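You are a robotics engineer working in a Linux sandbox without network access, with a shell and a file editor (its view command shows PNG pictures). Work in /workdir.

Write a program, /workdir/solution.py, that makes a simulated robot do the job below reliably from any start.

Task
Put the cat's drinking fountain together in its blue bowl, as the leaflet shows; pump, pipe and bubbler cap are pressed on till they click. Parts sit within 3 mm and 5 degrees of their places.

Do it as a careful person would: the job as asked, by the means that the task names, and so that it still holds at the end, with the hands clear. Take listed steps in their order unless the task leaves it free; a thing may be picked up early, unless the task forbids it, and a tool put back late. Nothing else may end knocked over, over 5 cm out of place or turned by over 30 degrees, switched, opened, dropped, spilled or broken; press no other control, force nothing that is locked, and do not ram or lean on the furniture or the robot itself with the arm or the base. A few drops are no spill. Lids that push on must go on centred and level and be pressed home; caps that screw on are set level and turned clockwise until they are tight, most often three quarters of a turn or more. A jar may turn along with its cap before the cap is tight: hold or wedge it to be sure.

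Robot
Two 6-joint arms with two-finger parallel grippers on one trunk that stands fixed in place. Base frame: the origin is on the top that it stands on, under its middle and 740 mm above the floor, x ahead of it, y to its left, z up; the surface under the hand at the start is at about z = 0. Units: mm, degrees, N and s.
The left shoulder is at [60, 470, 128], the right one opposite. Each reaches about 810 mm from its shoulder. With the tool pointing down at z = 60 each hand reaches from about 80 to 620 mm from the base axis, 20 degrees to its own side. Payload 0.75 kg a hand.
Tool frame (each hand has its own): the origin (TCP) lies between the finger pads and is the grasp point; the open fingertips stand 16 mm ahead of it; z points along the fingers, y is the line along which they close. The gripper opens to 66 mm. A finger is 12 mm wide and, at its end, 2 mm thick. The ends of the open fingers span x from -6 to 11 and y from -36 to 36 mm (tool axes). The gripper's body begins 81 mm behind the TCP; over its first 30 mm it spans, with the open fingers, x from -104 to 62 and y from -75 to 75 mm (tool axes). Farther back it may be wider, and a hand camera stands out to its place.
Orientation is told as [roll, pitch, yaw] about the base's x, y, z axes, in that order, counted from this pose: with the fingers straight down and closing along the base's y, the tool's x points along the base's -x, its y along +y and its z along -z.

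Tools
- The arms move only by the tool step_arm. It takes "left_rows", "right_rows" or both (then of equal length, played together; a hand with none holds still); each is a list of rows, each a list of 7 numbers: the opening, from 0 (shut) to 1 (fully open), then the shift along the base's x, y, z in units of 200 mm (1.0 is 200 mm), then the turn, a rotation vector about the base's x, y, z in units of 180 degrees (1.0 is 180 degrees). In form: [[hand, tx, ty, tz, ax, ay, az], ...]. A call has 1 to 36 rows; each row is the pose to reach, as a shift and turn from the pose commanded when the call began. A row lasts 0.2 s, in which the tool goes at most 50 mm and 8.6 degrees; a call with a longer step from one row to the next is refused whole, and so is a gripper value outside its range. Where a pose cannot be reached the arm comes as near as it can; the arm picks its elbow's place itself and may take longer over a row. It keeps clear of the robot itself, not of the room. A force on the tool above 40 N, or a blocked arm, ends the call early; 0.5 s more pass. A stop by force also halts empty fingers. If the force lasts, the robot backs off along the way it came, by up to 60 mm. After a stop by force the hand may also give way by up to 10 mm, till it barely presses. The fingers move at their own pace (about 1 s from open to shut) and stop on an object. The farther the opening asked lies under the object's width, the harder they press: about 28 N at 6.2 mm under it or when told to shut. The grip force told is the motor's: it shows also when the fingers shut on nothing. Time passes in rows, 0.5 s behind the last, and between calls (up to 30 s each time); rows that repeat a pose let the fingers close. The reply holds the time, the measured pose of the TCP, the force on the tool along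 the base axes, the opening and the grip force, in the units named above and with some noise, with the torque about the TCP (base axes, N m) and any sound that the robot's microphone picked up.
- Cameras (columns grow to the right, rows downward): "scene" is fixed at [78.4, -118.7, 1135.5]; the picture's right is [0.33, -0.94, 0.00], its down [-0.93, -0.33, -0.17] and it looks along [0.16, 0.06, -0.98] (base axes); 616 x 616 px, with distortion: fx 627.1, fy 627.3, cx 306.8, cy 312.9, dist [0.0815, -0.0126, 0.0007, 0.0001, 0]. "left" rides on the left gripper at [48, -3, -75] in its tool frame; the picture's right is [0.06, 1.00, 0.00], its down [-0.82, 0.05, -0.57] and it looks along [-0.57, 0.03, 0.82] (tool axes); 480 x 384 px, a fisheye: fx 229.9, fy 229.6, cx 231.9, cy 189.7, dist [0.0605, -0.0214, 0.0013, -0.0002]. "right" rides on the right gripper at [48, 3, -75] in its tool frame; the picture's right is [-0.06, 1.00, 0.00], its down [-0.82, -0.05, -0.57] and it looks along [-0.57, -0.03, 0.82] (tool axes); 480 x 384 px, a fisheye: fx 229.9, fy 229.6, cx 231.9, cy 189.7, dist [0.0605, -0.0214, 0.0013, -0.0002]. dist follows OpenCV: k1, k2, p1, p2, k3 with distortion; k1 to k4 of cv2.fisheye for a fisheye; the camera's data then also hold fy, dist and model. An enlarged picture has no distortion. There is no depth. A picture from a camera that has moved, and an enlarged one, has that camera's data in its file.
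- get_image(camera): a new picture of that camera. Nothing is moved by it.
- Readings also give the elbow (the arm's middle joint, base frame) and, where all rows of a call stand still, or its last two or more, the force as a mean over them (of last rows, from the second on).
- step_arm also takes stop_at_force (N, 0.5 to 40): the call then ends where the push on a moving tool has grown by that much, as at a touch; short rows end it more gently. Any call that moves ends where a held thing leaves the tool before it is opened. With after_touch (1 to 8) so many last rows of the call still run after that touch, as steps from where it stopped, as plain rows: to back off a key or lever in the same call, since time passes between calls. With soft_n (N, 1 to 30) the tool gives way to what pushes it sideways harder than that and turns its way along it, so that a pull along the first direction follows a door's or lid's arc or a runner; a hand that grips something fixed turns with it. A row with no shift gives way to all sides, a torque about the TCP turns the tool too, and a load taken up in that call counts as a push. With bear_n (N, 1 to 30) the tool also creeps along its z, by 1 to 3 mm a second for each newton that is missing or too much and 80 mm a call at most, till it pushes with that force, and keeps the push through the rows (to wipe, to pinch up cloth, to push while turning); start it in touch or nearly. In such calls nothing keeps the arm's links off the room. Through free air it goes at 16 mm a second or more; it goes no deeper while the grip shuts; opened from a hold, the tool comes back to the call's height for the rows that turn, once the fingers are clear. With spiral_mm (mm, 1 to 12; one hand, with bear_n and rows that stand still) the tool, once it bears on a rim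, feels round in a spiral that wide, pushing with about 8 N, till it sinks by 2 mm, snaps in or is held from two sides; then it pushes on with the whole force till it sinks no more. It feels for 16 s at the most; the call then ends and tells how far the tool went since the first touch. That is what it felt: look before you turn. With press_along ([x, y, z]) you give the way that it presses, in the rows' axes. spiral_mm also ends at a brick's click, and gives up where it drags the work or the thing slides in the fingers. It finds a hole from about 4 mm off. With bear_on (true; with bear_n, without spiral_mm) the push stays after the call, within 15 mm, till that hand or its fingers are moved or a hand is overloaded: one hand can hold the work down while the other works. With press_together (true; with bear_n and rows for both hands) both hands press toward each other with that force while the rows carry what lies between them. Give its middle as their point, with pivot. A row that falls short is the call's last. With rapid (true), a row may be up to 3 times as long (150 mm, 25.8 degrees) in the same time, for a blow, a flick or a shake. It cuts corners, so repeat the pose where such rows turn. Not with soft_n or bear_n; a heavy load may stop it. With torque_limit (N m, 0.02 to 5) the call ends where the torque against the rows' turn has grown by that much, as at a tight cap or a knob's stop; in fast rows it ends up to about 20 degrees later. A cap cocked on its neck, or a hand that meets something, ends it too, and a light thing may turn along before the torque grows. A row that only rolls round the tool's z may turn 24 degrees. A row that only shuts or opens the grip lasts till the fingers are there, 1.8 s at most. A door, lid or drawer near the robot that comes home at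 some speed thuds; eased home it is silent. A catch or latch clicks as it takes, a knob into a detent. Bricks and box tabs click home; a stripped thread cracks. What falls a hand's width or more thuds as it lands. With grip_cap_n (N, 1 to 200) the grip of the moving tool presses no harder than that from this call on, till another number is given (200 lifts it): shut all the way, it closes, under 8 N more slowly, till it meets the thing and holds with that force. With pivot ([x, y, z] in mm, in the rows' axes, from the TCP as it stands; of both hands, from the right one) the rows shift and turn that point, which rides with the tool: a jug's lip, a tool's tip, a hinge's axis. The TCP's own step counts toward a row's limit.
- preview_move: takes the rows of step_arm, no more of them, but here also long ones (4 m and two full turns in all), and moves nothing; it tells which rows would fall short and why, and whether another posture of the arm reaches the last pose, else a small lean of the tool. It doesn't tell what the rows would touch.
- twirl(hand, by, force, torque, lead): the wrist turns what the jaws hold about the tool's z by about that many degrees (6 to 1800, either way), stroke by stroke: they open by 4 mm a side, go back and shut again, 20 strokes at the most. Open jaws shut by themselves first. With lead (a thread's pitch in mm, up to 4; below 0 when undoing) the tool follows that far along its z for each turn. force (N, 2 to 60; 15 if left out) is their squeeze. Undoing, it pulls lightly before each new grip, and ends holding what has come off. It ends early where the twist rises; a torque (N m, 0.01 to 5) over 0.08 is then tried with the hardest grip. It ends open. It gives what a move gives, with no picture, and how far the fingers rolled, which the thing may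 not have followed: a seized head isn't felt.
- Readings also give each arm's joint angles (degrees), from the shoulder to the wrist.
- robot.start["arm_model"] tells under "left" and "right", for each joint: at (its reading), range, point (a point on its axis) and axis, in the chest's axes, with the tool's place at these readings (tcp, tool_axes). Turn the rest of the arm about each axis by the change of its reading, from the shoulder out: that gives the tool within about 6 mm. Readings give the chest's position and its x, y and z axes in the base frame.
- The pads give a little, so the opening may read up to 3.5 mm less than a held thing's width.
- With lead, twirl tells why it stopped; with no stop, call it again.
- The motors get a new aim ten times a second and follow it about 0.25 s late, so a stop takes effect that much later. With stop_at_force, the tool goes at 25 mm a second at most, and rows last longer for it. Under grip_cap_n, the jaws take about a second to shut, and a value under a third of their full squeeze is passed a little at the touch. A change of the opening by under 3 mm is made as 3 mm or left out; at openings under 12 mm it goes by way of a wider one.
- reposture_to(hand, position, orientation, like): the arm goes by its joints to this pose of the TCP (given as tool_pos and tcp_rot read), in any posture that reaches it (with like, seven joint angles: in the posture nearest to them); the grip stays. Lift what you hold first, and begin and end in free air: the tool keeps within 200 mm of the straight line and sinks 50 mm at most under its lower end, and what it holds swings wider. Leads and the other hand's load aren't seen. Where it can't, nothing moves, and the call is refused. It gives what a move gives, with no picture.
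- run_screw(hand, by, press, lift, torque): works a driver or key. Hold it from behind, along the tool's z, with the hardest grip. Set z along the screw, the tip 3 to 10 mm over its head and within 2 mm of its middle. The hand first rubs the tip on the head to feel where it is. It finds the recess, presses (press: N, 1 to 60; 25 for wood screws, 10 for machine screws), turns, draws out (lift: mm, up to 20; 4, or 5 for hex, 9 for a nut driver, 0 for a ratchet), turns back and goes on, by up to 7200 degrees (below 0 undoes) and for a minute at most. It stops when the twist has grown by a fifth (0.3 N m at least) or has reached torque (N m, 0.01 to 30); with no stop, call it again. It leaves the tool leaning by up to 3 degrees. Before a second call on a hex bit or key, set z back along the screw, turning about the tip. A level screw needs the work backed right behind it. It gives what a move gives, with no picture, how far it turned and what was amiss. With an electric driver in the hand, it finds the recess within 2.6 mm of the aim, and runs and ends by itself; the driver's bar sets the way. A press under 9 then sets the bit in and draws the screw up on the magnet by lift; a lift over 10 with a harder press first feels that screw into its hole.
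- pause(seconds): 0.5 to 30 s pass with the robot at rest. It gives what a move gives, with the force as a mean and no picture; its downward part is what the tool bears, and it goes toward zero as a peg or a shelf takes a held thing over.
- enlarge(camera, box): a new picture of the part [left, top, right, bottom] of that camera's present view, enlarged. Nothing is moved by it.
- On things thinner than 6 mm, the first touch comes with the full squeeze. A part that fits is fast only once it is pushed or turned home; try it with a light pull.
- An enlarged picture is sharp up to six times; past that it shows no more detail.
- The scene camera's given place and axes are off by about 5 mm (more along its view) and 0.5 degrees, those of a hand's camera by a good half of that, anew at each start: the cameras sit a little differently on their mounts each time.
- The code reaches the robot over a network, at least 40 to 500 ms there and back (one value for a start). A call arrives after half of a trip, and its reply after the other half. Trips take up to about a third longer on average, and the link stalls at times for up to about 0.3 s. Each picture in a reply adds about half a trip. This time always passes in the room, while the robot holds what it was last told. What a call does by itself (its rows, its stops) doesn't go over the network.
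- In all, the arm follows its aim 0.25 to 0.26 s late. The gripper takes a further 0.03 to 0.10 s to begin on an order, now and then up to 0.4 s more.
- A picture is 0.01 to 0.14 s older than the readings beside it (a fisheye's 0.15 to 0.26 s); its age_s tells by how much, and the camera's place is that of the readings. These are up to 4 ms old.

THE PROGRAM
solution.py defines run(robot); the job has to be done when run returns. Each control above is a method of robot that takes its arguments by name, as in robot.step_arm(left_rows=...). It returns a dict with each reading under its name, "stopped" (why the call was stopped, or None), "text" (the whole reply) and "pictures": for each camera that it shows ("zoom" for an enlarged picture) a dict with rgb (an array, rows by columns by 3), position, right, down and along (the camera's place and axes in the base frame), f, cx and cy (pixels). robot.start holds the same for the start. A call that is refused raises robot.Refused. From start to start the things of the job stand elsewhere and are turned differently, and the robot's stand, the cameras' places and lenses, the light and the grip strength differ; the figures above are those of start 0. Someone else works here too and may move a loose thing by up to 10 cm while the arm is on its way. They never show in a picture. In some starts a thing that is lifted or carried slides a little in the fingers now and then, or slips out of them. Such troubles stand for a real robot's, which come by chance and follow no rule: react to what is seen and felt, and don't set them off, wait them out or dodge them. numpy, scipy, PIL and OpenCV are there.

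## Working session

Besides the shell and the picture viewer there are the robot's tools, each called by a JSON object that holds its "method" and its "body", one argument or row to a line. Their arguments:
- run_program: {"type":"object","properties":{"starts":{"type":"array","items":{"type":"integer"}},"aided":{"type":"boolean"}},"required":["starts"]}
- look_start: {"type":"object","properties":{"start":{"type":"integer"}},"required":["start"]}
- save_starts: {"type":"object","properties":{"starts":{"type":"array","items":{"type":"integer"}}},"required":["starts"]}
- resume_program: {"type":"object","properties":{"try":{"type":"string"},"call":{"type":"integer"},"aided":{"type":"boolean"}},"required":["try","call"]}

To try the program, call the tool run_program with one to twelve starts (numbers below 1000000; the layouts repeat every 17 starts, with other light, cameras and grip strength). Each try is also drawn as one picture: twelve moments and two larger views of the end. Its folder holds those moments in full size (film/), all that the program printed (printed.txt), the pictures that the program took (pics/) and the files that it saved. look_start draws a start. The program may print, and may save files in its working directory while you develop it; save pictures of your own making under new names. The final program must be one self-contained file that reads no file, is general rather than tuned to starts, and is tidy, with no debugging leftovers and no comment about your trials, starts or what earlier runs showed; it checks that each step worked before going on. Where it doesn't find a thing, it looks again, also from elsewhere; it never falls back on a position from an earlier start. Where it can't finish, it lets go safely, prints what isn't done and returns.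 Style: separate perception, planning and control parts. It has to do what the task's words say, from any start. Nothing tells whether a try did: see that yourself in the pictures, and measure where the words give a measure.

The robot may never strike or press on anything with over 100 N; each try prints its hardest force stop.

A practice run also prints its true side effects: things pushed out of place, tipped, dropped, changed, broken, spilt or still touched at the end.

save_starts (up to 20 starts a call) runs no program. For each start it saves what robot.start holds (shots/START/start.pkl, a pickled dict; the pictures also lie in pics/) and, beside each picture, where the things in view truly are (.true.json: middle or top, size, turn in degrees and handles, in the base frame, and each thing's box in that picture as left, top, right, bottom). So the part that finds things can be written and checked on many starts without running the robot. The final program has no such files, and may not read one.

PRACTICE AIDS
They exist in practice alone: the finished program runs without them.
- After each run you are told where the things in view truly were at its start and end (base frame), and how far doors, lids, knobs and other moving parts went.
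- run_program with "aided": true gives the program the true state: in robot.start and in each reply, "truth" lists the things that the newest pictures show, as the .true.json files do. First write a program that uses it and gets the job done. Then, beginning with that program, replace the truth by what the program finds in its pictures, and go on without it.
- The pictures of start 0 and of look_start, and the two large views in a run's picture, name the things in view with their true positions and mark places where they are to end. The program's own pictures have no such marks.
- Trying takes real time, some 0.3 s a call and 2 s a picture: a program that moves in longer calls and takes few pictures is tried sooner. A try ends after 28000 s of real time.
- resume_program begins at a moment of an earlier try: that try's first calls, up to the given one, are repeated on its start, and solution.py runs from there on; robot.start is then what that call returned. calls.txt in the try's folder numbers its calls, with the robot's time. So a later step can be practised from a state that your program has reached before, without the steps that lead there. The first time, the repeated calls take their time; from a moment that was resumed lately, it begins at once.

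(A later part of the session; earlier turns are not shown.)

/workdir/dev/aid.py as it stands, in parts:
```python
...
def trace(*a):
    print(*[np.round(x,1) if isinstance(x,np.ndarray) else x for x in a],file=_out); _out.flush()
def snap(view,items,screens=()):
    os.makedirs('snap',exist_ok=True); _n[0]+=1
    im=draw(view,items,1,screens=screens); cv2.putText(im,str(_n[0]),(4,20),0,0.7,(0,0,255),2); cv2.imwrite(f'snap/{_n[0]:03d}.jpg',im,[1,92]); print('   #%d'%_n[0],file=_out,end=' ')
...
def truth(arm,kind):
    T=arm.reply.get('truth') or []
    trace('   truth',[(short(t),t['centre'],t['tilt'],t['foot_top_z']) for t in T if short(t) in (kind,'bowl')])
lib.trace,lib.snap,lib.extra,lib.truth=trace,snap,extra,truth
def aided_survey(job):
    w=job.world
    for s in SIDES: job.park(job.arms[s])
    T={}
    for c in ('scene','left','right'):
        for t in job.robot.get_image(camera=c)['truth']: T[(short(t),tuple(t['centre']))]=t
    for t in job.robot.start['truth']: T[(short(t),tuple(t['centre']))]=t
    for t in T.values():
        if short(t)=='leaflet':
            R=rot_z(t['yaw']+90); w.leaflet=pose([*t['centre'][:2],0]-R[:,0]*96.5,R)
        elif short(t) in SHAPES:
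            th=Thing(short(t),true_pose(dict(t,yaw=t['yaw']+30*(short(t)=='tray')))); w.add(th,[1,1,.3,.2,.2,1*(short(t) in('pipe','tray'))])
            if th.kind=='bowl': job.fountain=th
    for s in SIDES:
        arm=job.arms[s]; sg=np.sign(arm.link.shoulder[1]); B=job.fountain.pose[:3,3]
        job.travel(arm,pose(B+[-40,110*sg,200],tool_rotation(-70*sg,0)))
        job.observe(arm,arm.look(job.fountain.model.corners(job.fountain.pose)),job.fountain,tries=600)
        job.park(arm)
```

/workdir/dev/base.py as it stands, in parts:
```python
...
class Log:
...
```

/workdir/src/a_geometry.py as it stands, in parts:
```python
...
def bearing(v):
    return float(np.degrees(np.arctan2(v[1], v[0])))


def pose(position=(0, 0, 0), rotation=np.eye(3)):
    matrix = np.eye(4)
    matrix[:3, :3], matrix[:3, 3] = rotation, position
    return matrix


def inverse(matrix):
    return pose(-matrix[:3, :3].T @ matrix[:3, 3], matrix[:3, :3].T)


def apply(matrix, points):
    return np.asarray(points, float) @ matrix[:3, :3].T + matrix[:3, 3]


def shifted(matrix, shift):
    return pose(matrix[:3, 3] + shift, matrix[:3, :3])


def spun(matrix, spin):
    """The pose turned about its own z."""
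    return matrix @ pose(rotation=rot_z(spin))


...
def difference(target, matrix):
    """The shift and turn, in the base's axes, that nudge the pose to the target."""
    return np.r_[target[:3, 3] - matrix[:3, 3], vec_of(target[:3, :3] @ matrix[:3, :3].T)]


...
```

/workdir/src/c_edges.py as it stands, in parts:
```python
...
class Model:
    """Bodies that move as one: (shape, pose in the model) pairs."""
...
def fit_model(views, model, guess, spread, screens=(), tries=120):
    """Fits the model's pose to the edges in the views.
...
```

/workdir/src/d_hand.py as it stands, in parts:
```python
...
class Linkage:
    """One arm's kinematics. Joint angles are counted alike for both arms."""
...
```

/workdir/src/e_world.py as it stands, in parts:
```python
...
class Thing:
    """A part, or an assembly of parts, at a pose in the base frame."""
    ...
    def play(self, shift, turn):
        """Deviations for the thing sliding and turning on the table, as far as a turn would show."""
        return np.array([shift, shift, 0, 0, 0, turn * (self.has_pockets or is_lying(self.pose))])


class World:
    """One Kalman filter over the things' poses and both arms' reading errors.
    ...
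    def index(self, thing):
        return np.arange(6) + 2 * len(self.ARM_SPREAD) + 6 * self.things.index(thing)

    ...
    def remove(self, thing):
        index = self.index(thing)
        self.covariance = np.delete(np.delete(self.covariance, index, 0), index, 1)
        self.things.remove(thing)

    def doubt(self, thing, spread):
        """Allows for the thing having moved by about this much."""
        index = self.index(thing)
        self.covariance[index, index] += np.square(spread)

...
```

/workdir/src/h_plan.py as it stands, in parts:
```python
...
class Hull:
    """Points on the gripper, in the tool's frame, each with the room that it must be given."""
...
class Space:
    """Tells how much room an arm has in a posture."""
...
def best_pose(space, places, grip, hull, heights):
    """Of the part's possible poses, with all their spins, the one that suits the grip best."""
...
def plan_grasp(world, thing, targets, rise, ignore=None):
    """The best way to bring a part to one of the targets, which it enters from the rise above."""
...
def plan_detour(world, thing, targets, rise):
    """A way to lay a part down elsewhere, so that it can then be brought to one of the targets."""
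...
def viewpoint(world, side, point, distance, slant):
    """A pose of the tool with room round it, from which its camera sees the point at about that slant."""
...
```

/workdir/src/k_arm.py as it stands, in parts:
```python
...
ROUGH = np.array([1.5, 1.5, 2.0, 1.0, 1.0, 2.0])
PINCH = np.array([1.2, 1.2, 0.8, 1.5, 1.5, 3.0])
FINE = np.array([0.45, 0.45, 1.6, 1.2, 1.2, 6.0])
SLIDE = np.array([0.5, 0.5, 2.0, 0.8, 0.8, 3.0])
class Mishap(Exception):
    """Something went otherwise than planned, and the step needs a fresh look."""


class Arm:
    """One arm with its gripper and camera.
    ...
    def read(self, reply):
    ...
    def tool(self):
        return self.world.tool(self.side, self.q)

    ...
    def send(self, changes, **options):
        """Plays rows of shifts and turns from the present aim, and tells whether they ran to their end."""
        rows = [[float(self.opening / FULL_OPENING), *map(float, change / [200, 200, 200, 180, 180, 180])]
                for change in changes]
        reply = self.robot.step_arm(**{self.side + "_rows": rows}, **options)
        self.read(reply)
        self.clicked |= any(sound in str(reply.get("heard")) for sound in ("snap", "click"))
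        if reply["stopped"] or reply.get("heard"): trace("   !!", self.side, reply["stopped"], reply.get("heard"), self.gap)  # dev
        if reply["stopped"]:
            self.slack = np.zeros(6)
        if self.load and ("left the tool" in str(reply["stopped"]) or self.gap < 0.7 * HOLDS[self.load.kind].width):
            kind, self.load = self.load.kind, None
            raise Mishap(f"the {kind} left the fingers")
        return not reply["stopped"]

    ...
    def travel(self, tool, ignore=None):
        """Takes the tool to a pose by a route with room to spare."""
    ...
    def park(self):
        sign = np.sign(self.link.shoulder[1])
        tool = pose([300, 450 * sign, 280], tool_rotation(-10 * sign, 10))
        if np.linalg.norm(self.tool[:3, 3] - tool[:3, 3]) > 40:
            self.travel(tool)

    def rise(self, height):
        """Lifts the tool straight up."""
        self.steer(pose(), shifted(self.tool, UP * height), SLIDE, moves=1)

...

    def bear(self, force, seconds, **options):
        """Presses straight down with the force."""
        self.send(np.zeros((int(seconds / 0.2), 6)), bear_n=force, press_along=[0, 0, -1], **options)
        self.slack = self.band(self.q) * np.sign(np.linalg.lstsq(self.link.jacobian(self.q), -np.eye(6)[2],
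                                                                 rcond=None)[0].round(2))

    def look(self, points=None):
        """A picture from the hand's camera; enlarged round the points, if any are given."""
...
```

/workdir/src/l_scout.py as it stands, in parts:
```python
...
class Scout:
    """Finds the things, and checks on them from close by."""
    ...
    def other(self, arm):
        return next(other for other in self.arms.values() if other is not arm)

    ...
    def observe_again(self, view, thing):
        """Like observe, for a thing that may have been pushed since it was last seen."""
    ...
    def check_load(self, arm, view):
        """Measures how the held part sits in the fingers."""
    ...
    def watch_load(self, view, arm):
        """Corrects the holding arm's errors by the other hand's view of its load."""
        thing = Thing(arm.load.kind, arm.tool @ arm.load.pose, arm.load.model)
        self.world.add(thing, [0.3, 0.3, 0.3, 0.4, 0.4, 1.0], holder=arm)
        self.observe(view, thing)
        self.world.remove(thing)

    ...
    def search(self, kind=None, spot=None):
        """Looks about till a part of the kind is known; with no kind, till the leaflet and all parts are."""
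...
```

```bash
cd /workdir; cat > src/m_job.py <<'E'


# ======================================================================================
# The job: one part after the other, each taken, put in, and checked.
# ======================================================================================

class Step:
    """A part's place in the bowl: its height, how far it slides in to get there, and whether it clicks."""

    def __init__(self, kind, height, rise, clicks=False):
        self.kind, self.height, self.rise, self.clicks = kind, height, rise, clicks


STEPS = (Step("pump", 8, 6, True), Step("sleeve", 14, 28), Step("pipe", 42, 14, True), Step("tray", 50, 82),
         Step("pod", 53, 6), Step("pod", 53, 6), Step("pod", 53, 6), Step("dish", 77, 55), Step("ring", 97, 35),
         Step("cup", 107, 25), Step("cap", 122, 10, True))
PINCH_POINT = pose([2.5, 0, 14])
ATTEMPTS = 8


class GiveUp(Exception):
    """The job cannot be finished."""


class Job:
    """Carries out the steps, and starts a step afresh from what is seen whenever it goes wrong."""

    def __init__(self, robot):
        chest = np.array(robot.start["chest position"])
        self.world = World({side: Linkage(robot.start["arm_model"][side], chest) for side in SIDES})
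        self.arms = {side: Arm(robot, side, self.world) for side in SIDES}
        self.scout = Scout(self.world, self.arms, ["bowl"] + [step.kind for step in STEPS])
        self.fountain = self.scout.fountain
        self.pockets = list(POCKET_PLACES)
        self.steps = list(STEPS)

    def seats(self, step):
        """The poses in the fountain where the step's part may go."""
        return [pose(place + UP * step.height) for place in (self.pockets if step.kind == "pod" else [0])]

    def provide(self, kind, spot=None):
        """The known loose things of a kind, after a search if there are none."""
        if not any(thing.kind == kind for thing in self.world.things):
            self.scout.search(kind, spot)
        things = [thing for thing in self.world.things if thing.kind == kind]
        if not things:
            raise GiveUp(f"the {kind} is nowhere to be seen")
        return things

    def lose(self, thing, reason):
        self.world.remove(thing)
        raise Mishap(f"the {thing.kind} {reason}", thing.pose[:3, 3])

    # ---- Taking a part up and setting it down ----

    def fetch(self, step, spot):
        """Takes up a part for the step, so that it can be put in. Returns the arm."""
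        targets = [self.fountain.pose @ seat for seat in self.seats(step)]
        for _ in range(3):
            things = self.provide(step.kind, spot)
            grasps = [plan_grasp(self.world, thing, targets, step.rise) for thing in things]
            if any(grasps):
                return self.take(min(filter(None, grasps), key=lambda grasp: grasp.cost))
            detour = plan_detour(self.world, things[0], targets, step.rise)
            if detour is None:
                break
            self.set_down(self.take(detour), detour.target)
        raise GiveUp(f"the {step.kind} cannot be taken up as it lies")

    def take(self, grasp):
        arm, thing, hold = self.arms[grasp.side], grasp.thing, HOLDS[grasp.thing.kind]
        trace("=====", thing.kind, grasp.side, round(np.degrees(np.arctan2(grasp.grip[0, 2], -grasp.grip[2, 2]))), "%.1f" % grasp.cost, max(a.reply["time_s"] for a in self.arms.values()))  # dev
        grip = inverse(thing.pose) @ grasp.source @ grasp.grip
        self.scout.other(arm).park()
        arm.opening = FULL_OPENING
        arm.travel(shifted(thing.pose @ grip, UP * HOVER))
        for height, tolerance, moves in ((14, ROUGH, 2), (0, PINCH, 5)):
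            if not self.scout.observe_again(arm.look(thing.corners), thing):
                self.lose(thing, "is not where it was")
            arm.opening = hold.opening
            left = arm.steer(PINCH_POINT, shifted(thing.pose @ grip @ PINCH_POINT, UP * height), tolerance, moves)
            trace("at", height, left)  # dev
        if np.abs(left[:3]).max() > 4:
            self.lose(thing, "could not be reached")
        arm.grip(0, grip_cap_n=hold.force)
        trace("gap", arm.gap, arm.reply[arm.side + "_gripper_force"])  # dev
        if not 0.8 * hold.width < arm.gap < hold.width + 3:
            self.lose(thing, "is not between the fingers")
        self.world.remove(thing)
        self.origin = thing.pose
        place = inverse(arm.tool) @ thing.pose
        place[1, 3] -= apply(place, UP * hold.height)[1]
        arm.load = Thing(thing.kind, spun(place, bearing((inverse(place) @ inverse(grasp.grip))[:3, 0])
                                          * (not thing.has_pockets)))
        arm.rise(HOVER)
        self.scout.check_load(arm, arm.look(apply(arm.tool, arm.load.corners)))
        return arm

    def set_down(self, arm, place):
        """Leaves the held part on the table."""
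        load = arm.load
        arm.travel(shifted(place, UP * 35) @ inverse(load.pose))
        arm.steer(load.pose, shifted(place, UP * 7), ROUGH, moves=2)
        left = arm.steer(load.pose, place, PINCH * [3, 3, 1, 1, 1, 2], moves=3)
        trace("set down", left)  # dev
        load.pose = shifted(place, -left[:3] * [1, 1, 0])
        self.world.add(load, load.play(3, 5) + [0, 0, 0.3, 0.2, 0.2, 0.01])
        arm.release()
        arm.rise(HOVER)
        if not self.scout.observe_again(arm.look(load.corners), load):
            self.lose(load, "did not stay where it was put")

    # ---- Putting a part in ----

    def choose_seat(self, arm, step):
        """The held part's pose in the fountain, turned about its axis to suit the arm."""
        places = [self.fountain.pose @ seat for seat in self.seats(step)]
        _, place = best_pose(Space(self.world, arm.side), places, inverse(arm.load.pose),
                             Hull(HOLDS[step.kind].release, caution=0.3), (0, step.rise / 2, step.rise + 25))
        if place is None:
            self.set_down(arm, self.origin)
            raise Mishap(f"the {step.kind} cannot be put in as it is held")
        return inverse(self.fountain.pose) @ place

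    def sight(self, arm, seat):
        """Measures the held part against its seat; the other hand looks where the part hides the bowl."""
        load, fountain = arm.load, self.fountain
        points = np.vstack([fountain.corners, apply(arm.tool, load.corners)])
        wide = SHAPES[load.kind].radius > 60
        view = arm.look(apply(arm.tool, load.corners) if wide else points)
        self.scout.check_load(arm, view)
        if wide:
            view = self.scout.other(arm).look(points)
        if not self.scout.observe_again(view, fountain):
            self.lose(fountain, "is not where it was")
        if wide:
            self.scout.watch_load(view, arm)

    def insert(self, arm, step):
        """Brings the held part down to its seat, and returns that."""
        seat = self.choose_seat(arm, step)

        def steer(height, tolerance, moves):
            return arm.steer(arm.load.pose, shifted(self.fountain.pose @ seat, UP * height), tolerance, moves)

        watcher = self.scout.other(arm)
        if SHAPES[step.kind].radius > 60:
            watcher.travel(viewpoint(self.world, watcher.side, apply(self.fountain.pose, UP * 100), 370, 55))
        else:
            watcher.park()
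        arm.travel(shifted(self.fountain.pose @ seat, UP * (step.rise + 30)) @ inverse(arm.load.pose))
        self.sight(arm, seat)
        arm.clicked = False
        for attempt in range(3):
            steer(step.rise + 9, FINE * [2, 2, 1.5, 1, 1, 1], 3)
            self.sight(arm, seat)
            left = steer(step.rise + 4, FINE, 7)
            trace("aligned", left)  # dev
            truth(arm, step.kind)  # dev
            depth = min(step.rise - 3 * step.clicks, 8)
            left = steer(step.rise - depth, FINE, 1)
            trace("entered", left, arm.reply[arm.side + "_ft_force"])  # dev
            if left[2] > -4 or step.clicks:
                break
        else:
            arm.bear(8, 1.0, spiral_mm=4)
        if step.rise > 12 and not step.clicks:
            left = steer(2, SLIDE, 1)
            trace("slid", left, arm.reply[arm.side + "_ft_force"])  # dev
        if step.clicks:
            for force in (10, 16, 22, 30, 30):
                if not arm.clicked:
                    arm.bear(force, 1.4)
                    trace("borne", force, arm.clicked, steer(0, FINE, 0), arm.reply[arm.side + "_ft_force"])  # dev
            arm.bear(2, 1.6)
        elif HOLDS[step.kind].force > 10:
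            arm.bear(3, 1.6)
        trace("home", steer(0, FINE, 0), arm.reply[arm.side + "_ft_force"])  # dev
        return seat

    def inspect(self, arm, step, seat):
        """Looks at a seat from the side. Returns the part seen at or over it, with its pose in the fountain, or None."""
        fountain, part = self.fountain, Thing(step.kind, seat)
        arm.opening = FULL_OPENING
        middle = apply(fountain.pose @ seat, UP * SHAPES[step.kind].height / 2)
        arm.travel(viewpoint(self.world, arm.side, middle, 170 + SHAPES[step.kind].radius, 26 if step.height < 60 else 42))
        view = arm.look(np.vstack([fountain.corners, apply(fountain.pose, part.corners)]))
        with_part = Model(fountain.model.bodies + [(SHAPES[step.kind], seat)])
        fountain.model, without = with_part, fountain.model
        seen = self.scout.observe_again(view, fountain)
        fountain.model = without
        if not seen:
            self.lose(fountain, "is not where it was")
        fits = [fit_model([view], part.model, shifted(fountain.pose @ seat, UP * height), spread,
                          [(fountain.model, fountain.pose)], tries=150)
                for height, spread in ((1, [0.6, 0.6, 2.5, 1, 1, 3]), (step.rise / 2, [0.8, 0.8, step.rise / 3, 2, 2, 3]),
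                                       (step.rise, [4, 4, 4, 7, 7, 3]))]
        fit = max(fits[1:], key=lambda fit: fit.support)
        fit = fit if fit.support > fits[0].support + 0.06 else fits[0]
        snap(view, [(part.model, fit.pose)], [(fountain.model, fountain.pose)])  # dev
        trace("inspect", ["%.2f" % f.support for f in fits], fit.count, difference(fit.pose, fountain.pose @ seat))  # dev
        truth(arm, step.kind)  # dev
        part.pose = inverse(fountain.pose) @ fit.pose
        return part if fit.support > FOUND else None

    def record(self, step, seat):
        """Counts a part as belonging to the fountain."""
        if step.kind == "tray":
            self.fountain.pose = spun(self.fountain.pose, bearing(seat[:3, 0]))
            self.world.doubt(self.fountain, [0, 0, 0, 0, 0, 2])
        if step.kind == "pod":
            self.pockets = [place for place in self.pockets if np.linalg.norm(place[:2] - seat[:2, 3]) > 10]
        self.fountain.model.bodies.append((SHAPES[step.kind], pose(seat[:3, 3])))
        self.scout.needed[step.kind] -= 1
        self.steps.remove(step)

    def fit(self, step):
        spot = None
        for _ in range(ATTEMPTS):
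            try:
                self.provide("bowl", spot)
                arm = next((arm for arm in self.arms.values() if arm.load), None) or self.fetch(step, spot)
                seat = self.insert(arm, step)
                arm.release()
                arm.rise(step.rise + 25)
                part = self.inspect(arm, step, seat)
                if part and part.pose[2, 3] < step.height + 2.5:
                    return self.record(step, part.pose @ pose(-part.pose[:3, :3].T @ (part.pose[:3, 3] - seat[:3, 3])))
                raise GiveUp(f"the {step.kind} is not in its place")
            except Mishap as mishap:
                print(f"Looking again: {mishap.args[0]}.")
                trace("MISHAP", mishap.args)  # dev
                spot = mishap.args[1]
                self.recover()
        raise GiveUp(f"the {step.kind} did not go in")

    def recover(self):
        """Gets the hands clear after a mishap."""
        for arm in self.arms.values():
            if not arm.load:
                arm.release()
            if arm.tool[2, 3] < 200:
                arm.rise(min(70, 205 - arm.tool[2, 3]))

    def run(self):
        try:
            for arm in self.arms.values():
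                arm.park()
            self.scout.search()
            while self.steps:
                self.fit(self.steps[0])
            print("The fountain is put together.")
        except GiveUp as reason:
            print(f"Stopping: {reason}. Not done: {', '.join(step.kind for step in self.steps)}.")
        for arm in self.arms.values():
            if arm.load:
                self.set_down(arm, self.origin)
            arm.park()


def run(robot):
    Job(robot).run()
E
python - <<'E'
p='/workdir/src/k_arm.py'; s=open(p).read()
s=s.replace('''    """Something went otherwise than planned, and the step needs a fresh look."""
''','''    """Something went otherwise than planned, and the step needs a fresh look: what, and where."""

    def __init__(self, what, spot=None):
        super().__init__(what, spot)
''')
s=s.replace('''raise Mishap(f"the {kind} left the fingers")''','''raise Mishap(f"the {kind} left the fingers", self.tool[:3, 3])''')
s=s.replace('''    def bear(self''','''    def release(self):
        """Opens the fingers a little way."""
        self.load = None
        self.grip(min(FULL_OPENING, self.gap + 10), grip_cap_n=200)

    def bear(self''')
open(p,'w').write(s)
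p='/workdir/dev/aid.py'; s=open(p).read()
s=s[:s.index('def aided_survey')]
s=s.replace("    T=arm.reply.get('truth') or []\n","    T=arm.reply.get('truth') or []\n    if not T: return\n")
open(p,'w').write(s)
E
cat > solution.py <<'E'
import sys; sys.path.insert(0,'/workdir/dev')
from aid import *
import traceback
def run(robot):
    try: Job(Log(robot)).run()
    except Exception: print(traceback.format_exc()[-900:])
E
grep -n "class Log" -A22 dev/base.py; df -h /workdir | tail -1; du -sh runs/009_start0
```

```text
65:class Log:
66-    def __init__(s,robot): s.robot=robot; s.start=robot.start; s.Refused=robot.Refused; s.f=open('log.pkl','wb'); pickle.dump(('start',{},robot.start),s.f)
67-    def __getattr__(s,n):
68-        def call(**k):
69-            r=getattr(s.robot,n)(**k); pickle.dump((n,k,dict(r)),s.f); s.f.flush(); return r
70-        return call
71-def read_log(path):
72-    out=[]
73-    with open(path+'/log.pkl','rb') as f:
74-        while True:
75-            try: out.append(pickle.load(f))
76-            except EOFError: return out
77-def plots(sets,cols,out,w=300,h=240):
78-    from mont import mont
79-    ims=[]
80-    for name,x,y in sets:
81-        im=np.full((h,w,3),255,np.uint8); x=np.asarray(x,float); y=np.asarray(y,float)
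82-        X=lambda v:(20+(v-x.min())/(np.ptp(x)+1e-9)*(w-30)); Y=lambda v:(h-20-(v-y.min())/(np.ptp(y)+1e-9)*(h-45))
83-        cv2.line(im,(0,int(Y(0))),(w,int(Y(0))),(200,200,200)); cv2.line(im,(int(X(0)),0),(int(X(0)),h),(200,200,200))
84-        for a,b in zip(x,y): cv2.circle(im,(int(X(a)),int(Y(b))),2,(180,0,0),-1)
85-        cv2.putText(im,f'{name} y {y.min():.2f}..{y.max():.2f}',(2,12),0,0.42,(0,0,0)); cv2.putText(im,f'x {x.min():.2f}..{x.max():.2f}',(2,h-4),0,0.42,(0,0,0))
86-        cv2.rectangle(im,(0,0),(w-1,h-1),(0,0,0)); ims.append(im)
87-    mont(ims,cols,out)
/dev/vda        252G  2.0G   80G   3% /
80M	runs/009_start0
```

{"method": "run_program", "body": {
  "starts": [34,35,36,38],
  "aided": true
}}

```text
start 34: the program ran to its end; ended at 538 s after 368 calls; force stops 0; side effects: none; picture: runs/011_start34/film.png
truly, at the start (base frame, mm): fountain bowl middle [309.0, -8.0, 40.0], turned -1.0 degrees; foam sleeve middle [103.0, 91.0, 13.0], turned 89.0 degrees; filter tray middle [221.0, 360.0, 12.0], turned -175.0 degrees; filter pod middle [196.0, -155.0, 9.0], turned 98.0 degrees; filter pod middle [182.0, 43.0, 9.0], turned -168.0 degrees; filter pod middle [450.0, -90.0, 9.0], turned 67.0 degrees; drinking dish middle [399.0, -339.0, 10.0], turned -88.0 degrees; seal ring middle [415.0, 176.0, 5.0], turned -77.0 degrees; spill cup middle [641.0, -314.0, 10.0], turned 92.0 degrees; water pump middle [266.0, 154.0, 24.0], turned -53.0 degrees; riser pipe middle [477.0, 323.0, 11.0], turned -141.0 degrees; bubbler cap middle [255.0, -160.0, 12.0], turned 3.0 degrees; leaflet middle [618.0, 4.0, 133.0], turned -88.0 degrees
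truly, at the end (base frame, mm): fountain bowl middle [310.0, -8.0, 40.0], turned -1.0 degrees; drinking dish middle [310.0, -9.0, 85.0], turned -43.0 degrees; seal ring middle [310.0, -9.0, 100.0], turned -88.0 degrees; spill cup middle [310.0, -9.0, 115.0], turned 132.0 degrees; riser pipe middle [310.0, -8.0, 87.0], turned -164.0 degrees; bubbler cap middle [310.0, -8.0, 134.0], turned -2.0 degrees
Looking again: the sleeve left the fingers.
Looking again: the bowl is not where it was.
Stopping: the cap is not in its place. Not done: cap.

start 35: the program ran to its end; ended at 125 s after 84 calls; force stops 0; side effects: none; picture: runs/011_start35/film.png
truly, at the start (base frame, mm): fountain bowl middle [300.0, 40.0, 40.0], turned -93.0 degrees; foam sleeve middle [320.0, 181.0, 13.0], turned -88.0 degrees; filter tray middle [235.0, 433.0, 12.0], turned 2.0 degrees; filter pod middle [141.0, -203.0, 9.0], turned 109.0 degrees; filter pod middle [151.0, -1.0, 9.0], turned 177.0 degrees; filter pod middle [452.0, -130.0, 9.0], turned 114.0 degrees; drinking dish middle [332.0, -289.0, 10.0], turned -93.0 degrees; seal ring middle [444.0, 87.0, 5.0], turned 54.0 degrees; spill cup middle [482.0, -378.0, 10.0], turned 9.0 degrees; water pump middle [219.0, 257.0, 24.0], turned -1.0 degrees; riser pipe middle [322.0, -79.0, 11.0], turned 175.0 degrees; bubbler cap middle [463.0, -257.0, 12.0], turned 73.0 degrees; leaflet middle [617.0, 4.0, 133.0], turned -97.0 degrees
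truly, at the end (base frame, mm): fountain bowl middle [300.0, 39.0, 40.0], turned -93.0 degrees; foam sleeve middle [303.0, 40.0, 44.0], turned -73.0 degrees; filter tray middle [235.0, 433.0, 12.0], turned 2.0 degrees; filter pod middle [141.0, -203.0, 9.0], turned 109.0 degrees; filter pod middle [151.0, -1.0, 9.0], turned 177.0 degrees; filter pod middle [452.0, -130.0, 9.0], turned 114.0 degrees; drinking dish middle [332.0, -289.0, 10.0], turned -93.0 degrees; seal ring middle [444.0, 87.0, 5.0], turned 54.0 degrees; spill cup middle [482.0, -378.0, 10.0], turned 9.0 degrees; water pump middle [300.0, 39.0, 32.0], turned 0.0 degrees; riser pipe middle [322.0, -79.0, 11.0], turned 175.0 degrees; bubbler cap middle [463.0, -257.0, 12.0], turned 73.0 degrees
Stopping: the sleeve is not in its place. Not done: sleeve, pipe, tray, pod, pod, pod, dish, ring, cup, cap.

start 36: the program ran to its end; ended at 408 s after 303 calls; force stops 0; side effects: none; picture: runs/011_start36/film.png
truly, at the start (base frame, mm): fountain bowl middle [369.0, 63.0, 40.0], turned -90.0 degrees; foam sleeve middle [99.0, -3.0, 13.0], turned 35.0 degrees; filter tray middle [350.0, 409.0, 12.0], turned 14.0 degrees; filter pod middle [158.0, -190.0, 9.0], turned 89.0 degrees; filter pod middle [235.0, 72.0, 9.0], turned 49.0 degrees; filter pod middle [459.0, -72.0, 9.0], turned 154.0 degrees; drinking dish middle [290.0, -381.0, 10.0], turned 159.0 degrees; seal ring middle [363.0, -72.0, 5.0], turned -180.0 degrees; spill cup middle [322.0, -175.0, 10.0], turned -167.0 degrees; water pump middle [193.0, -124.0, 24.0], turned -71.0 degrees; riser pipe middle [522.0, 288.0, 11.0], turned 48.0 degrees; bubbler cap middle [471.0, -360.0, 12.0], turned 138.0 degrees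; leaflet middle [623.0, -2.0, 133.0], turned -87.0 degrees
truly, at the end (base frame, mm): fountain bowl middle [369.0, 63.0, 40.0], turned -90.0 degrees; filter tray middle [369.0, 63.0, 62.0], turned -14.0 degrees; filter pod middle [336.0, 95.0, 62.0], turned 5.0 degrees; filter pod middle [415.0, 76.0, 62.0], turned 125.0 degrees; drinking dish middle [368.0, 63.0, 85.0], turned 97.0 degrees; seal ring middle [370.0, 65.0, 131.0], turned 168.0 degrees; spill cup middle [322.0, -175.0, 10.0], turned -167.0 degrees; riser pipe middle [369.0, 63.0, 87.0], turned -150.0 degrees; bubbler cap middle [471.0, -360.0, 12.0], turned 138.0 degrees
Stopping: the ring is not in its place. Not done: ring, cup, cap.

start 38: the program ran to its end; ended at 617 s after 374 calls; force stops 0; side effects: none; picture: runs/011_start38/film.png
truly, at the start (base frame, mm): fountain bowl middle [305.0, 30.0, 40.0], turned -90.0 degrees; foam sleeve middle [378.0, 217.0, 13.0], turned -137.0 degrees; filter tray middle [247.0, 369.0, 12.0], turned -100.0 degrees; filter pod middle [260.0, -109.0, 9.0], turned 90.0 degrees; filter pod middle [134.0, 58.0, 9.0], turned 15.0 degrees; filter pod middle [369.0, -136.0, 9.0], turned -140.0 degrees; drinking dish middle [353.0, -378.0, 10.0], turned -105.0 degrees; seal ring middle [234.0, 183.0, 5.0], turned -105.0 degrees; spill cup middle [454.0, -180.0, 10.0], turned -70.0 degrees; water pump middle [151.0, 177.0, 24.0], turned -136.0 degrees; riser pipe middle [492.0, 419.0, 11.0], turned -69.0 degrees; bubbler cap middle [567.0, -205.0, 12.0], turned -39.0 degrees; leaflet middle [572.0, 100.0, 133.0], turned -91.0 degrees
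truly, at the end (base frame, mm): fountain bowl middle [305.0, 30.0, 40.0], turned -90.0 degrees; drinking dish middle [306.0, 31.0, 85.0], turned -48.0 degrees; seal ring middle [305.0, 31.0, 130.0], turned -106.0 degrees; spill cup middle [454.0, -180.0, 10.0], turned -70.0 degrees; riser pipe middle [305.0, 30.0, 87.0], turned -147.0 degrees; bubbler cap middle [567.0, -205.0, 12.0], turned -39.0 degrees
Looking again: the tray left the fingers.
Looking again: the dish is not where it was.
Looking again: the ring left the fingers.
Stopping: the ring is nowhere to be seen. Not done: ring, cup, cap.
```

```bash
cd /workdir; cat > dev/tr.sh <<'E'
#!/bin/bash
# usage: tr.sh run from-pattern count
f=$(ls -d /workdir/runs/$1*)/trace.txt
sed -e 's/\[ */[/g; s/  */ /g; s/\. / /g; s/\.\]/]/g' $f | awk -v p="$2" -v n="${3:-30}" '$0~p && !s {s=1} s&&c<n {print; c++}' | cut -c1-${4:-170}
E
chmod +x dev/tr.sh; dev/tr.sh 011_start34 "== sleeve" 44; echo; dev/tr.sh 011_start35 "== sleeve" 30;  echo; dev/tr.sh 011_start36 "== ring" 30
```

```text
===== sleeve left 6 0.1 75.7
travel left 3 [0.5 0.3 0.2 0.1 -0.1 -0 ]
 #64 fit sleeve 0.78 498 [-1.3 -0.3 0.4 -0.1 0 -0 ] [101.2 90.4 0.4]
at 14 [-0.6 0 -0.7 -0.2 -0.2 0.1]
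 #65 fit sleeve 0.77 498 [0.3 -0.1 0.2 0 0 -0 ] [101.9 90.6 0.2]
at 0 [0.7 0.8 0.3 -1 -0.5 0.6]
gap 56.6 0.5
 !! left stopped in row 6 (left hand): the held thing left the tool; the commanded pose is now the measured one None 45.6
MISHAP ('the sleeve left the fingers', array([100.99, 89.37, 82.17]))
travel left 3 [-0 0.1 0.8 0 -0.1 -0.2]
 #66 fit bowl 0.63 250 [-1.1 0.7 -0.2 0.1 0.2 0 ] [307.9 -6.7 -0.2]
 #67 fit tray 0.60 290 [-0.6 1.5 -2.2 -0.1 0.2 -0.1] [219 362.1 -2.2]
 #68 fit pod 0.73 65 [-0 -0.7 -1.8 0.3 -0.2 -0 ] [181 42.8 -1.8]
 #69 fit pod 0.65 52 [1.7 -3.9 -5.4 0 0 -0 ] [197.4 -158 -5.4]
 #70 fit cap 0.71 39 [0.7 -1.1 -1.7 -0.5 -0.2 -0 ] [255.9 -160.9 -1.7]
 #71 fit pipe 0.58 78 [4.1 2.1 -2.9 0.8 -1 0.8] [513.8 356.1 9.4]
 #72 fit pod 0.00 0 [0 0 0 0 0 0] [450.4 -89 -0 ]
 #73 fit dish 0.69 177 [0.6 -1 -0.7 0.1 0.1 -0 ] [400.5 -338.5 -0.7]
 #74 fit cup 0.60 59 [10.6 -7.1 -6.7 -0.3 0.9 0 ] [654.2 -320 -6.7]
 #75 fit sleeve 0.81 364 [2.4 -0.3 -0.4 -0 -0.2 -0 ] [78.3 93.6 -0.4]
 #76 fit cup 0.34 552 [4.2 0.2 11.1 -0 0.1 0 ] [78.1 94.1 11.1]
FOUND sleeve True [78.2 93.6 -0 ]
===== sleeve left 6 0.1 96.3
travel left 3 [-0.1 -0.2 -0.8 -0.2 0.1 -0 ]
 #77 fit sleeve 0.78 498 [-1.1 0.1 -0.5 -0.1 0 -0 ] [77.1 93.8 -0.5]
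at 14 [-0.4 -0.5 0.2 -0.3 -0.1 0.1]
 #78 fit sleeve 0.77 498 [-0.2 0.5 -0.8 0 0.1 0 ] [77 94.4 -0.8]
at 0 [-0.7 0.9 0.3 -1.2 -0.2 0.5]
gap 53.4 1.3
 #79 load sleeve 0.29 0.29 439 [-1.5 -0.9 0.7 -1.4 -0.6 -0 ] 53.4
travel left 3 [-0.9 -0.2 -0.5 0.4 0.1 0.1]
 #80 load sleeve 0.44 0.45 213 [1.9 -0.1 0.2 -1.5 0.4 -0 ] 53.4
 #81 fit bowl 0.69 617 [0.3 -0.3 -0.3 -0 -0 0 ] [309.4 -7 -0.2]
 #82 load sleeve 0.45 0.50 209 [-0.1 0.1 0 -0.4 0.5 0 ] 53.4
 #83 fit bowl 0.65 513 [0.4 -0.4 0.5 -0.1 -0.1 -0 ] [309.7 -7.3 0.6]
aligned [-0.1 0.1 -0.9 -0.1 -0.7 1.1]
 truth [('bowl', [309.0, -8.0, 40.0], 0, [0.0, 80.0]), ('sleeve', [308.0, -10.0, 60.0], 2, [46.0, 75.0])]
entered [-0.7 -0.6 2.1 -0.9 -1.3 0.5] [0.9, 1.5, 0.9]
slid [-0.5 -1.2 -1.2 -0.1 -1.3 0.3] [2.6, -4.1, 0.8]
home [-0.5 -1.2 -3.2 -0.1 -1.3 0.3] [2.6, -4.1, 0.8]
travel left 2 [0.6 0.7 1.4 0.1 -0 0 ]
 #84 fit bowl 0.67 915 [-0.5 0.1 -0 -0.1 -0.1 0 ] [309.2 -7.2 0.1]
 #85 inspect ['0.83', '0.83', '0.41'] 148 [-0 0.2 0.4 -0.3 -0.1 0 ]
 truth [('bowl', [309.0, -8.0, 40.0], 0, [0.0, 80.0]), ('sleeve', [310.0, -8.0, 27.0], 0, [14.0, 40.0])]

===== sleeve left 0 0.0 85.2
travel left 3 [2.3 -0.3 0 0.2 -0 -0.2]
 #59 fit sleeve 0.83 500 [-0.1 -0.7 0.2 0 -0 -0 ] [323.9 177.1 0.2]
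at 14 [-1.3 0.3 0.8 -0.5 -0 -0 ]
 #60 fit sleeve 0.83 498 [-0.1 -0.1 0.4 0 0 0 ] [323.9 177.2 0.3]
at 0 [-0 0.8 -0.7 -1 -0.9 -0 ]
gap 50.2 6.8
 #61 load sleeve 0.22 0.24 413 [-2.1 -1.3 -0.2 -0.3 -1.1 0 ] 46.9
travel left 4 [1 1.9 -0.4 0.3 0.2 -0 ]
 #62 load sleeve 0.37 0.40 200 [-2.1 -1.3 -0 0.1 -1.7 0 ] 46.9
 #63 fit bowl 0.75 616 [0.1 0.1 -0.1 0 -0 -0 ] [302.6 35.4 -0.1]
 #64 load sleeve 0.38 0.45 201 [-0.6 -0.5 0.1 -1.7 0.4 0 ] 46.9
 #65 fit bowl 0.68 492 [-0.1 0.4 -0.2 0 0 -0 ] [302.4 35.8 -0.2]
aligned [0.3 0.4 1.3 0.4 -0 -3.1]
 truth [('bowl', [300.0, 39.0, 40.0], 0, [0.0, 80.0]), ('sleeve', [303.0, 41.0, 58.0], 2, [43.0, 72.0])]
entered [0.4 -0.2 -1.6 -0.1 -0.7 -0.5] [0.3, 0.3, 4.4]
slid [2.8 1.5 0.2 -0.9 -1.7 -0.1] [-1.2, -0.8, 3.6]
home [2.8 1.5 -1.8 -0.9 -1.7 -0.1] [-1.2, -0.8, 3.6]
travel left 2 [-2.1 -0.7 0.4 0.2 0.2 -0.5]
 #66 fit bowl 0.59 913 [0.3 -0.4 -0 -0 -0 0 ] [302.8 35.4 -0 ]
 #67 inspect ['0.36', '0.42', '0.91'] 162 [-0.8 -0.3 17.5 -5 13.9 0.1]
 truth [('bowl', [300.0, 39.0, 40.0], 0, [0.0, 80.0]), ('sleeve', [303.0, 40.0, 44.0], 15, [23.0, 64.0])]
travel left 2 [1.6 1.8 -1.2 0.1 0.1 0.2]

===== ring right 24 3.7 368.2
travel left 2 [2.3 -0.3 1.3 0.3 -0.2 0.4]
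travel right 2 [2.1 -1.4 -0.5 0.2 0.1 -0.3]
 #136 fit ring 0.53 644 [-0.3 1.4 0.1 0.1 -0.1 0 ] [367.1 -72.4 0.1]
at 14 [0.3 0.8 0.1 1 -0.3 0.2]
 #137 fit ring 0.52 722 [-0.6 0.6 1 0.4 0.1 -0 ] [366.6 -72 1 ]
at 0 [-0.5 1.9 2.5 -0.3 -1.5 -1.9]
gap 29.4 2.3
 #138 load ring 0.27 0.28 581 [-0.4 -0.2 -0.2 -0.5 1.1 0 ] 29.4
travel right 3 [-2.9 3.2 1.5 -0 0 0.6]
 #139 load ring 0.51 0.51 184 [-0.4 0.1 -0.5 -0.4 0 0 ] 29.4
 #140 fit bowl 0.72 443 [-0.4 0.3 -2 0 0.1 0 ] [372.1 62.9 -2 ]
 #141 load ring 0.58 0.58 158 [0.3 0 0.1 0 0.1 0 ] 29.4
 #142 fit bowl 0.77 392 [1.1 1.4 1.5 0.3 -0.1 -0.1] [373.1 63.9 1.4]
aligned [-0.3 -0.4 -0.9 0.9 -0.4 -2.2]
 truth [('bowl', [369.0, 63.0, 40.0], 0, [0.0, 80.0]), ('ring', [370.0, 64.0, 142.0], 1, [136.0, 147.0])]
entered [-0.1 -1.2 -3.8 1.6 -0.6 -3.1] [-3.0, -5.5, 0.0]
slid [-1.8 -4.5 -14.4 -1.3 0.9 -1.9] [4.8, 6.9, 5.2]
home [-1.8 -4.5 -16.4 -1.3 0.9 -1.9] [4.8, 6.9, 5.2]
travel right 2 [-0.6 -1.3 -3.9 -0.5 0.5 0.1]
 #143 fit bowl 0.61 708 [-0.6 -0.8 -1 0.1 -0.1 -0.2] [372.4 63 -1.1]
 #144 inspect ['0.26', '0.19', '0.60'] 177 [0.3 0 30.6 -21 12.1 0.1]
 truth [('bowl', [369.0, 63.0, 40.0], 0, [0.0, 80.0]), ('ring', [370.0, 65.0, 131.0], 24, [118.0, 144.0])]
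travel right 2 [2.1 -0.2 1.2 -0 -0.2 -0.6]
```

```bash
cd /workdir; dev/tr.sh 011_start34 "== ring" 400 | grep -v "fit \(pod\|tray\|pipe\|dish\|cup\|sleeve\|pump\)\|travel" | head -90
```

```text
===== ring left 12 1.1 387.1
 #149 fit ring 0.51 646 [-0 0.1 0.2 -0.3 -0.3 0 ] [412.2 177.4 0.2]
at 14 [0.1 -0.2 -0.2 -0.2 -0.2 0 ]
 #150 fit ring 0.49 754 [-0.5 0.2 0.4 -0.2 -0.1 0 ] [411.6 177.5 0.4]
at 0 [-0.4 0 0.5 -0.7 -0.9 0.3]
gap 29.6 2.8
 #151 load ring 0.25 0.25 641 [1.4 -0.4 0.1 -1.1 -0.7 -0 ] 29.6
 #152 load ring 0.41 0.47 233 [1 -0.8 -0.3 -0.3 0.3 -0 ] 29.6
 #153 fit bowl 0.71 408 [0.5 2.1 -2.1 0.1 0.1 -0 ] [306.9 -7.8 -2 ]
 #154 load ring 0.52 0.54 205 [0.2 -0.7 -0.4 -0.3 -0.3 0 ] 29.6
 #155 fit bowl 0.70 396 [0.5 -0.7 -1.4 -0.1 -0 0 ] [307.3 -8.7 -1.3]
aligned [0.2 0.4 -1.2 -0.3 -0.3 0.9]
 truth [('bowl', [310.0, -8.0, 40.0], 0, [0.0, 80.0]), ('ring', [309.0, -9.0, 142.0], 1, [137.0, 148.0])]
entered [-0.4 0.7 -4.6 -1.1 -0.4 1.5] [-1.4, 1.5, 2.3]
 #156 load ring 0.51 0.54 205 [0.3 -0.3 -0.4 -0.4 -0.3 0 ] 29.6
 #157 fit bowl 0.69 390 [0.9 -0.1 -1.1 -0.1 -0 0 ] [308 -8.5 -1 ]
aligned [-0.1 -0.4 1.3 -0.5 -0.3 -0.4]
 truth [('bowl', [310.0, -8.0, 40.0], 0, [0.0, 80.0]), ('ring', [310.0, -8.0, 140.0], 2, [135.0, 146.0])]
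entered [-0.9 1.6 -4.9 -0.6 -0.4 -0.7] [-3.5, 5.0, 2.4]
 #158 load ring 0.63 0.66 215 [-0.3 0.3 0.4 1.6 0.5 -0 ] 31.6
 #159 fit bowl 0.69 408 [-0.7 -0.5 -0.8 -0.1 -0 0 ] [307.2 -8.8 -0.7]
aligned [-0.2 -0.1 -1.1 -1.7 -0.9 -0.8]
 truth [('bowl', [310.0, -8.0, 40.0], 0, [0.0, 80.0]), ('ring', [309.0, -8.0, 142.0], 5, [135.0, 149.0])]
entered [0 -0 -1.4 -0.3 -0.3 -1 ] [4.4, -7.6, 0.7]
slid [0.1 -0.1 -1.6 0.3 0 -0.5] [1.6, -3.5, 2.2]
home [0.1 -0.1 -3.6 0.3 0 -0.5] [1.6, -3.5, 2.2]
 #160 fit bowl 0.72 700 [-0.2 0 -1.1 -0.2 -0 0.1] [306.9 -8.6 -1.1]
 #161 inspect ['0.62', '0.23', '0.28'] 129 [0.2 0.2 -1 -0.2 0.2 0 ]
 truth [('bowl', [310.0, -8.0, 40.0], 0, [0.0, 80.0]), ('ring', [310.0, -9.0, 100.0], 0, [95.0, 105.0])]
===== cup right 18 1.2 434.2
at 14 [1 -0.2 0.5 0.2 -0.7 -0 ]
at 0 [0.3 0.4 -0.5 0.4 -0.3 0.2]
gap 55.4 33.1
 #164 load cup 0.71 0.71 642 [1.5 0.4 1.6 0 0.1 -0 ] 55.4
 #165 load cup 0.73 0.73 426 [0 0 0 -0.1 -0 -0 ] 55.4
 #166 fit bowl 0.64 464 [0.2 -1.3 -2.2 -0.4 0 0.2] [307.8 -9.5 -2.1]
 #167 load cup 0.75 0.75 375 [0.1 -0.1 -0 -0 -0.1 0 ] 55.4
 #168 fit bowl 0.65 399 [-0.6 -1.7 -5.6 -0.3 0.2 0.1] [307 -10.9 -5.5]
 #169 fit bowl 0.66 398 [-0.7 -1.8 -5.6 -0.4 0.2 0.7] [307 -10.9 -5.5]
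MISHAP ('the bowl is not where it was', array([307.63, -9.13, 0.08]))
 #170 fit bowl 0.74 746 [-0.2 -0 -1.5 -0.1 0.2 -0 ] [308 -8.8 -1.5]
 #171 fit bowl 0.74 747 [-0.2 -0 -1.5 -0 0.2 -0 ] [308 -8.8 -1.5]
 #172 fit bowl 0.74 745 [-0.2 -0 -1.5 -0 0.2 -0 ] [308 -8.8 -1.5]
 #173 fit bowl 0.74 746 [-0.2 -0 -1.5 -0 0.2 -0 ] [308 -8.8 -1.5]
 #174 fit bowl 0.74 747 [-0.2 -0 -1.5 -0 0.2 -0 ] [308 -8.8 -1.5]
 #175 fit bowl 0.74 746 [-0.2 0 -1.5 -0 0.2 -0 ] [308 -8.8 -1.5]
 #176 fit bowl 0.74 747 [-0.2 -0 -1.5 -0 0.2 -0 ] [308 -8.8 -1.5]
 #177 fit bowl 0.74 748 [-0.2 -0 -1.5 -0.1 0.2 -0 ] [308 -8.8 -1.5]
 #178 fit bowl 0.74 744 [-0.2 -0 -1.5 -0 0.2 -0 ] [308 -8.8 -1.5]
 #179 fit bowl 0.74 746 [-0.2 -0 -1.5 -0 0.2 -0 ] [308 -8.8 -1.5]
 #180 fit bowl 0.74 747 [-0.2 -0 -1.5 -0 0.2 -0 ] [308 -8.8 -1.5]
 #181 fit bowl 0.74 744 [-0.2 -0 -1.5 -0 0.2 -0 ] [308 -8.8 -1.5]
 #182 fit bowl 0.74 747 [-0.2 -0 -1.5 -0 0.2 -0 ] [308 -8.8 -1.5]
 #183 fit bowl 0.74 747 [-0.2 -0 -1.5 -0 0.2 -0 ] [308 -8.8 -1.5]
 #184 fit bowl 0.74 745 [-0.2 -0 -1.5 -0 0.2 -0 ] [308 -8.8 -1.5]
 #185 fit bowl 0.74 748 [-0.2 -0 -1.5 -0 0.2 -0 ] [308 -8.8 -1.5]
 #186 fit bowl 0.74 746 [-0.2 -0 -1.5 -0 0.2 -0 ] [308 -8.8 -1.5]
 #187 fit bowl 0.74 745 [-0.2 -0 -1.5 -0 0.2 -0 ] [308 -8.8 -1.5]
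FOUND bowl True [308.1 -8.5 -0.1]
 #189 load cup 0.74 0.74 431 [-0.1 -0.1 0 -0 0 -0 ] 55.4
 #190 fit bowl 0.64 452 [0.4 0.8 -1.3 -0.2 -0.2 0.1] [308.4 -7.7 -1.4]
 #191 load cup 0.75 0.75 380 [0 0 0.1 0 0 0 ] 55.4
 #192 fit bowl 0.66 402 [0.1 -1.3 -1.2 -0.1 0 -0 ] [308.2 -9.1 -1.3]
aligned [-0.2 0.3 -0.4 0.7 -0.3 0.3]
 truth [('bowl', [310.0, -8.0, 40.0], 0, [0.0, 80.0]), ('cup', [310.0, -10.0, 145.0], 1, [135.0, 156.0])]
entered [-0.1 0.2 0.9 1.5 -1 1.5] [-0.5, -1.1, -0.6]
slid [-0.2 0.1 -2.2 0 0.2 0.3] [4.5, 8.2, 1.3]
home [-0.3 0.1 0.9 -0.5 0.5 -0.2] [2.1, 5.1, 5.6]
 #193 fit bowl 0.69 853 [0.5 0.3 -0.4 0.3 -0 -0.1] [308.6 -8.8 -0.6]
 #194 inspect ['0.79', '0.79', '0.27'] 293 [0.2 -0.3 -0.5 -0.1 -0.1 0 ]
 truth [('bowl', [310.0, -8.0, 40.0], 0, [0.0, 80.0]), ('cup', [310.0, -9.0, 115.0], 0, [105.0, 125.0])]
===== cap right 12 1.4 503.5
 #195 fit cap 0.89 300 [-0.2 0.8 0.4 -0.1 0.2 0 ] [253.5 -159.6 0.4]
at 14 [0.9 -0.9 0.6 -0.1 -0.6 0.4]
 #196 fit cap 0.69 362 [0.1 1.1 0.5 0.2 0 0 ] [253.6 -158.6 0.5]
at 0 [-0.9 1.1 -0.2 1 -0.6 -0.1]
gap 30.8 33.0
 #197 load cap 0.79 0.79 266 [-0.2 -0.1 0.8 0.6 -0.3 -0 ] 30.8
 #198 load cap 0.82 0.82 100 [0 -0.3 0.1 -0.2 -0 0 ] 30.8
 #199 fit bowl 0.66 605 [-0.5 0.3 -2.2 0.2 0.1 -0 ] [308 -9 -2.5]
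 #200 load cap 0.84 0.84 89 [-0.2 -0.1 -0 -0 0 -0 ] 30.8
 #201 fit bowl 0.69 523 [-0.5 0.4 -1 0.1 0.1 0.1] [307.5 -9 -1.3]
aligned [0 -0.1 -0.2 0.7 -0.4 -1.6]
 truth [('bowl', [310.0, -8.0, 40.0], 0, [0.0, 80.0]), ('cap', [310.0, -9.0, 145.0], 1, [133.0, 157.0])]
entered [-0.5 -0.9 -1.5 1.4 -0.9 -0.7] [-0.9, -4.1, 1.3]
 !! right None snap 30.8
borne 10 True [-0.3 -1.3 -2.6 1 -0.7 -0.8] [-3.1, -7.4, 11.2]
home [-0.2 -1 -2.6 1.2 -0.7 -0.8] [-3.0, -6.3, 6.0]
 #202 fit bowl 0.63 778 [0.6 -0 -0.8 -0 -0 -0 ] [308.1 -9.2 -1.2]
 #203 inspect ['0.91', '0.91', '0.91'] 102 [-0.5 0.3 2.5 -0.1 -0.2 -0 ]
```

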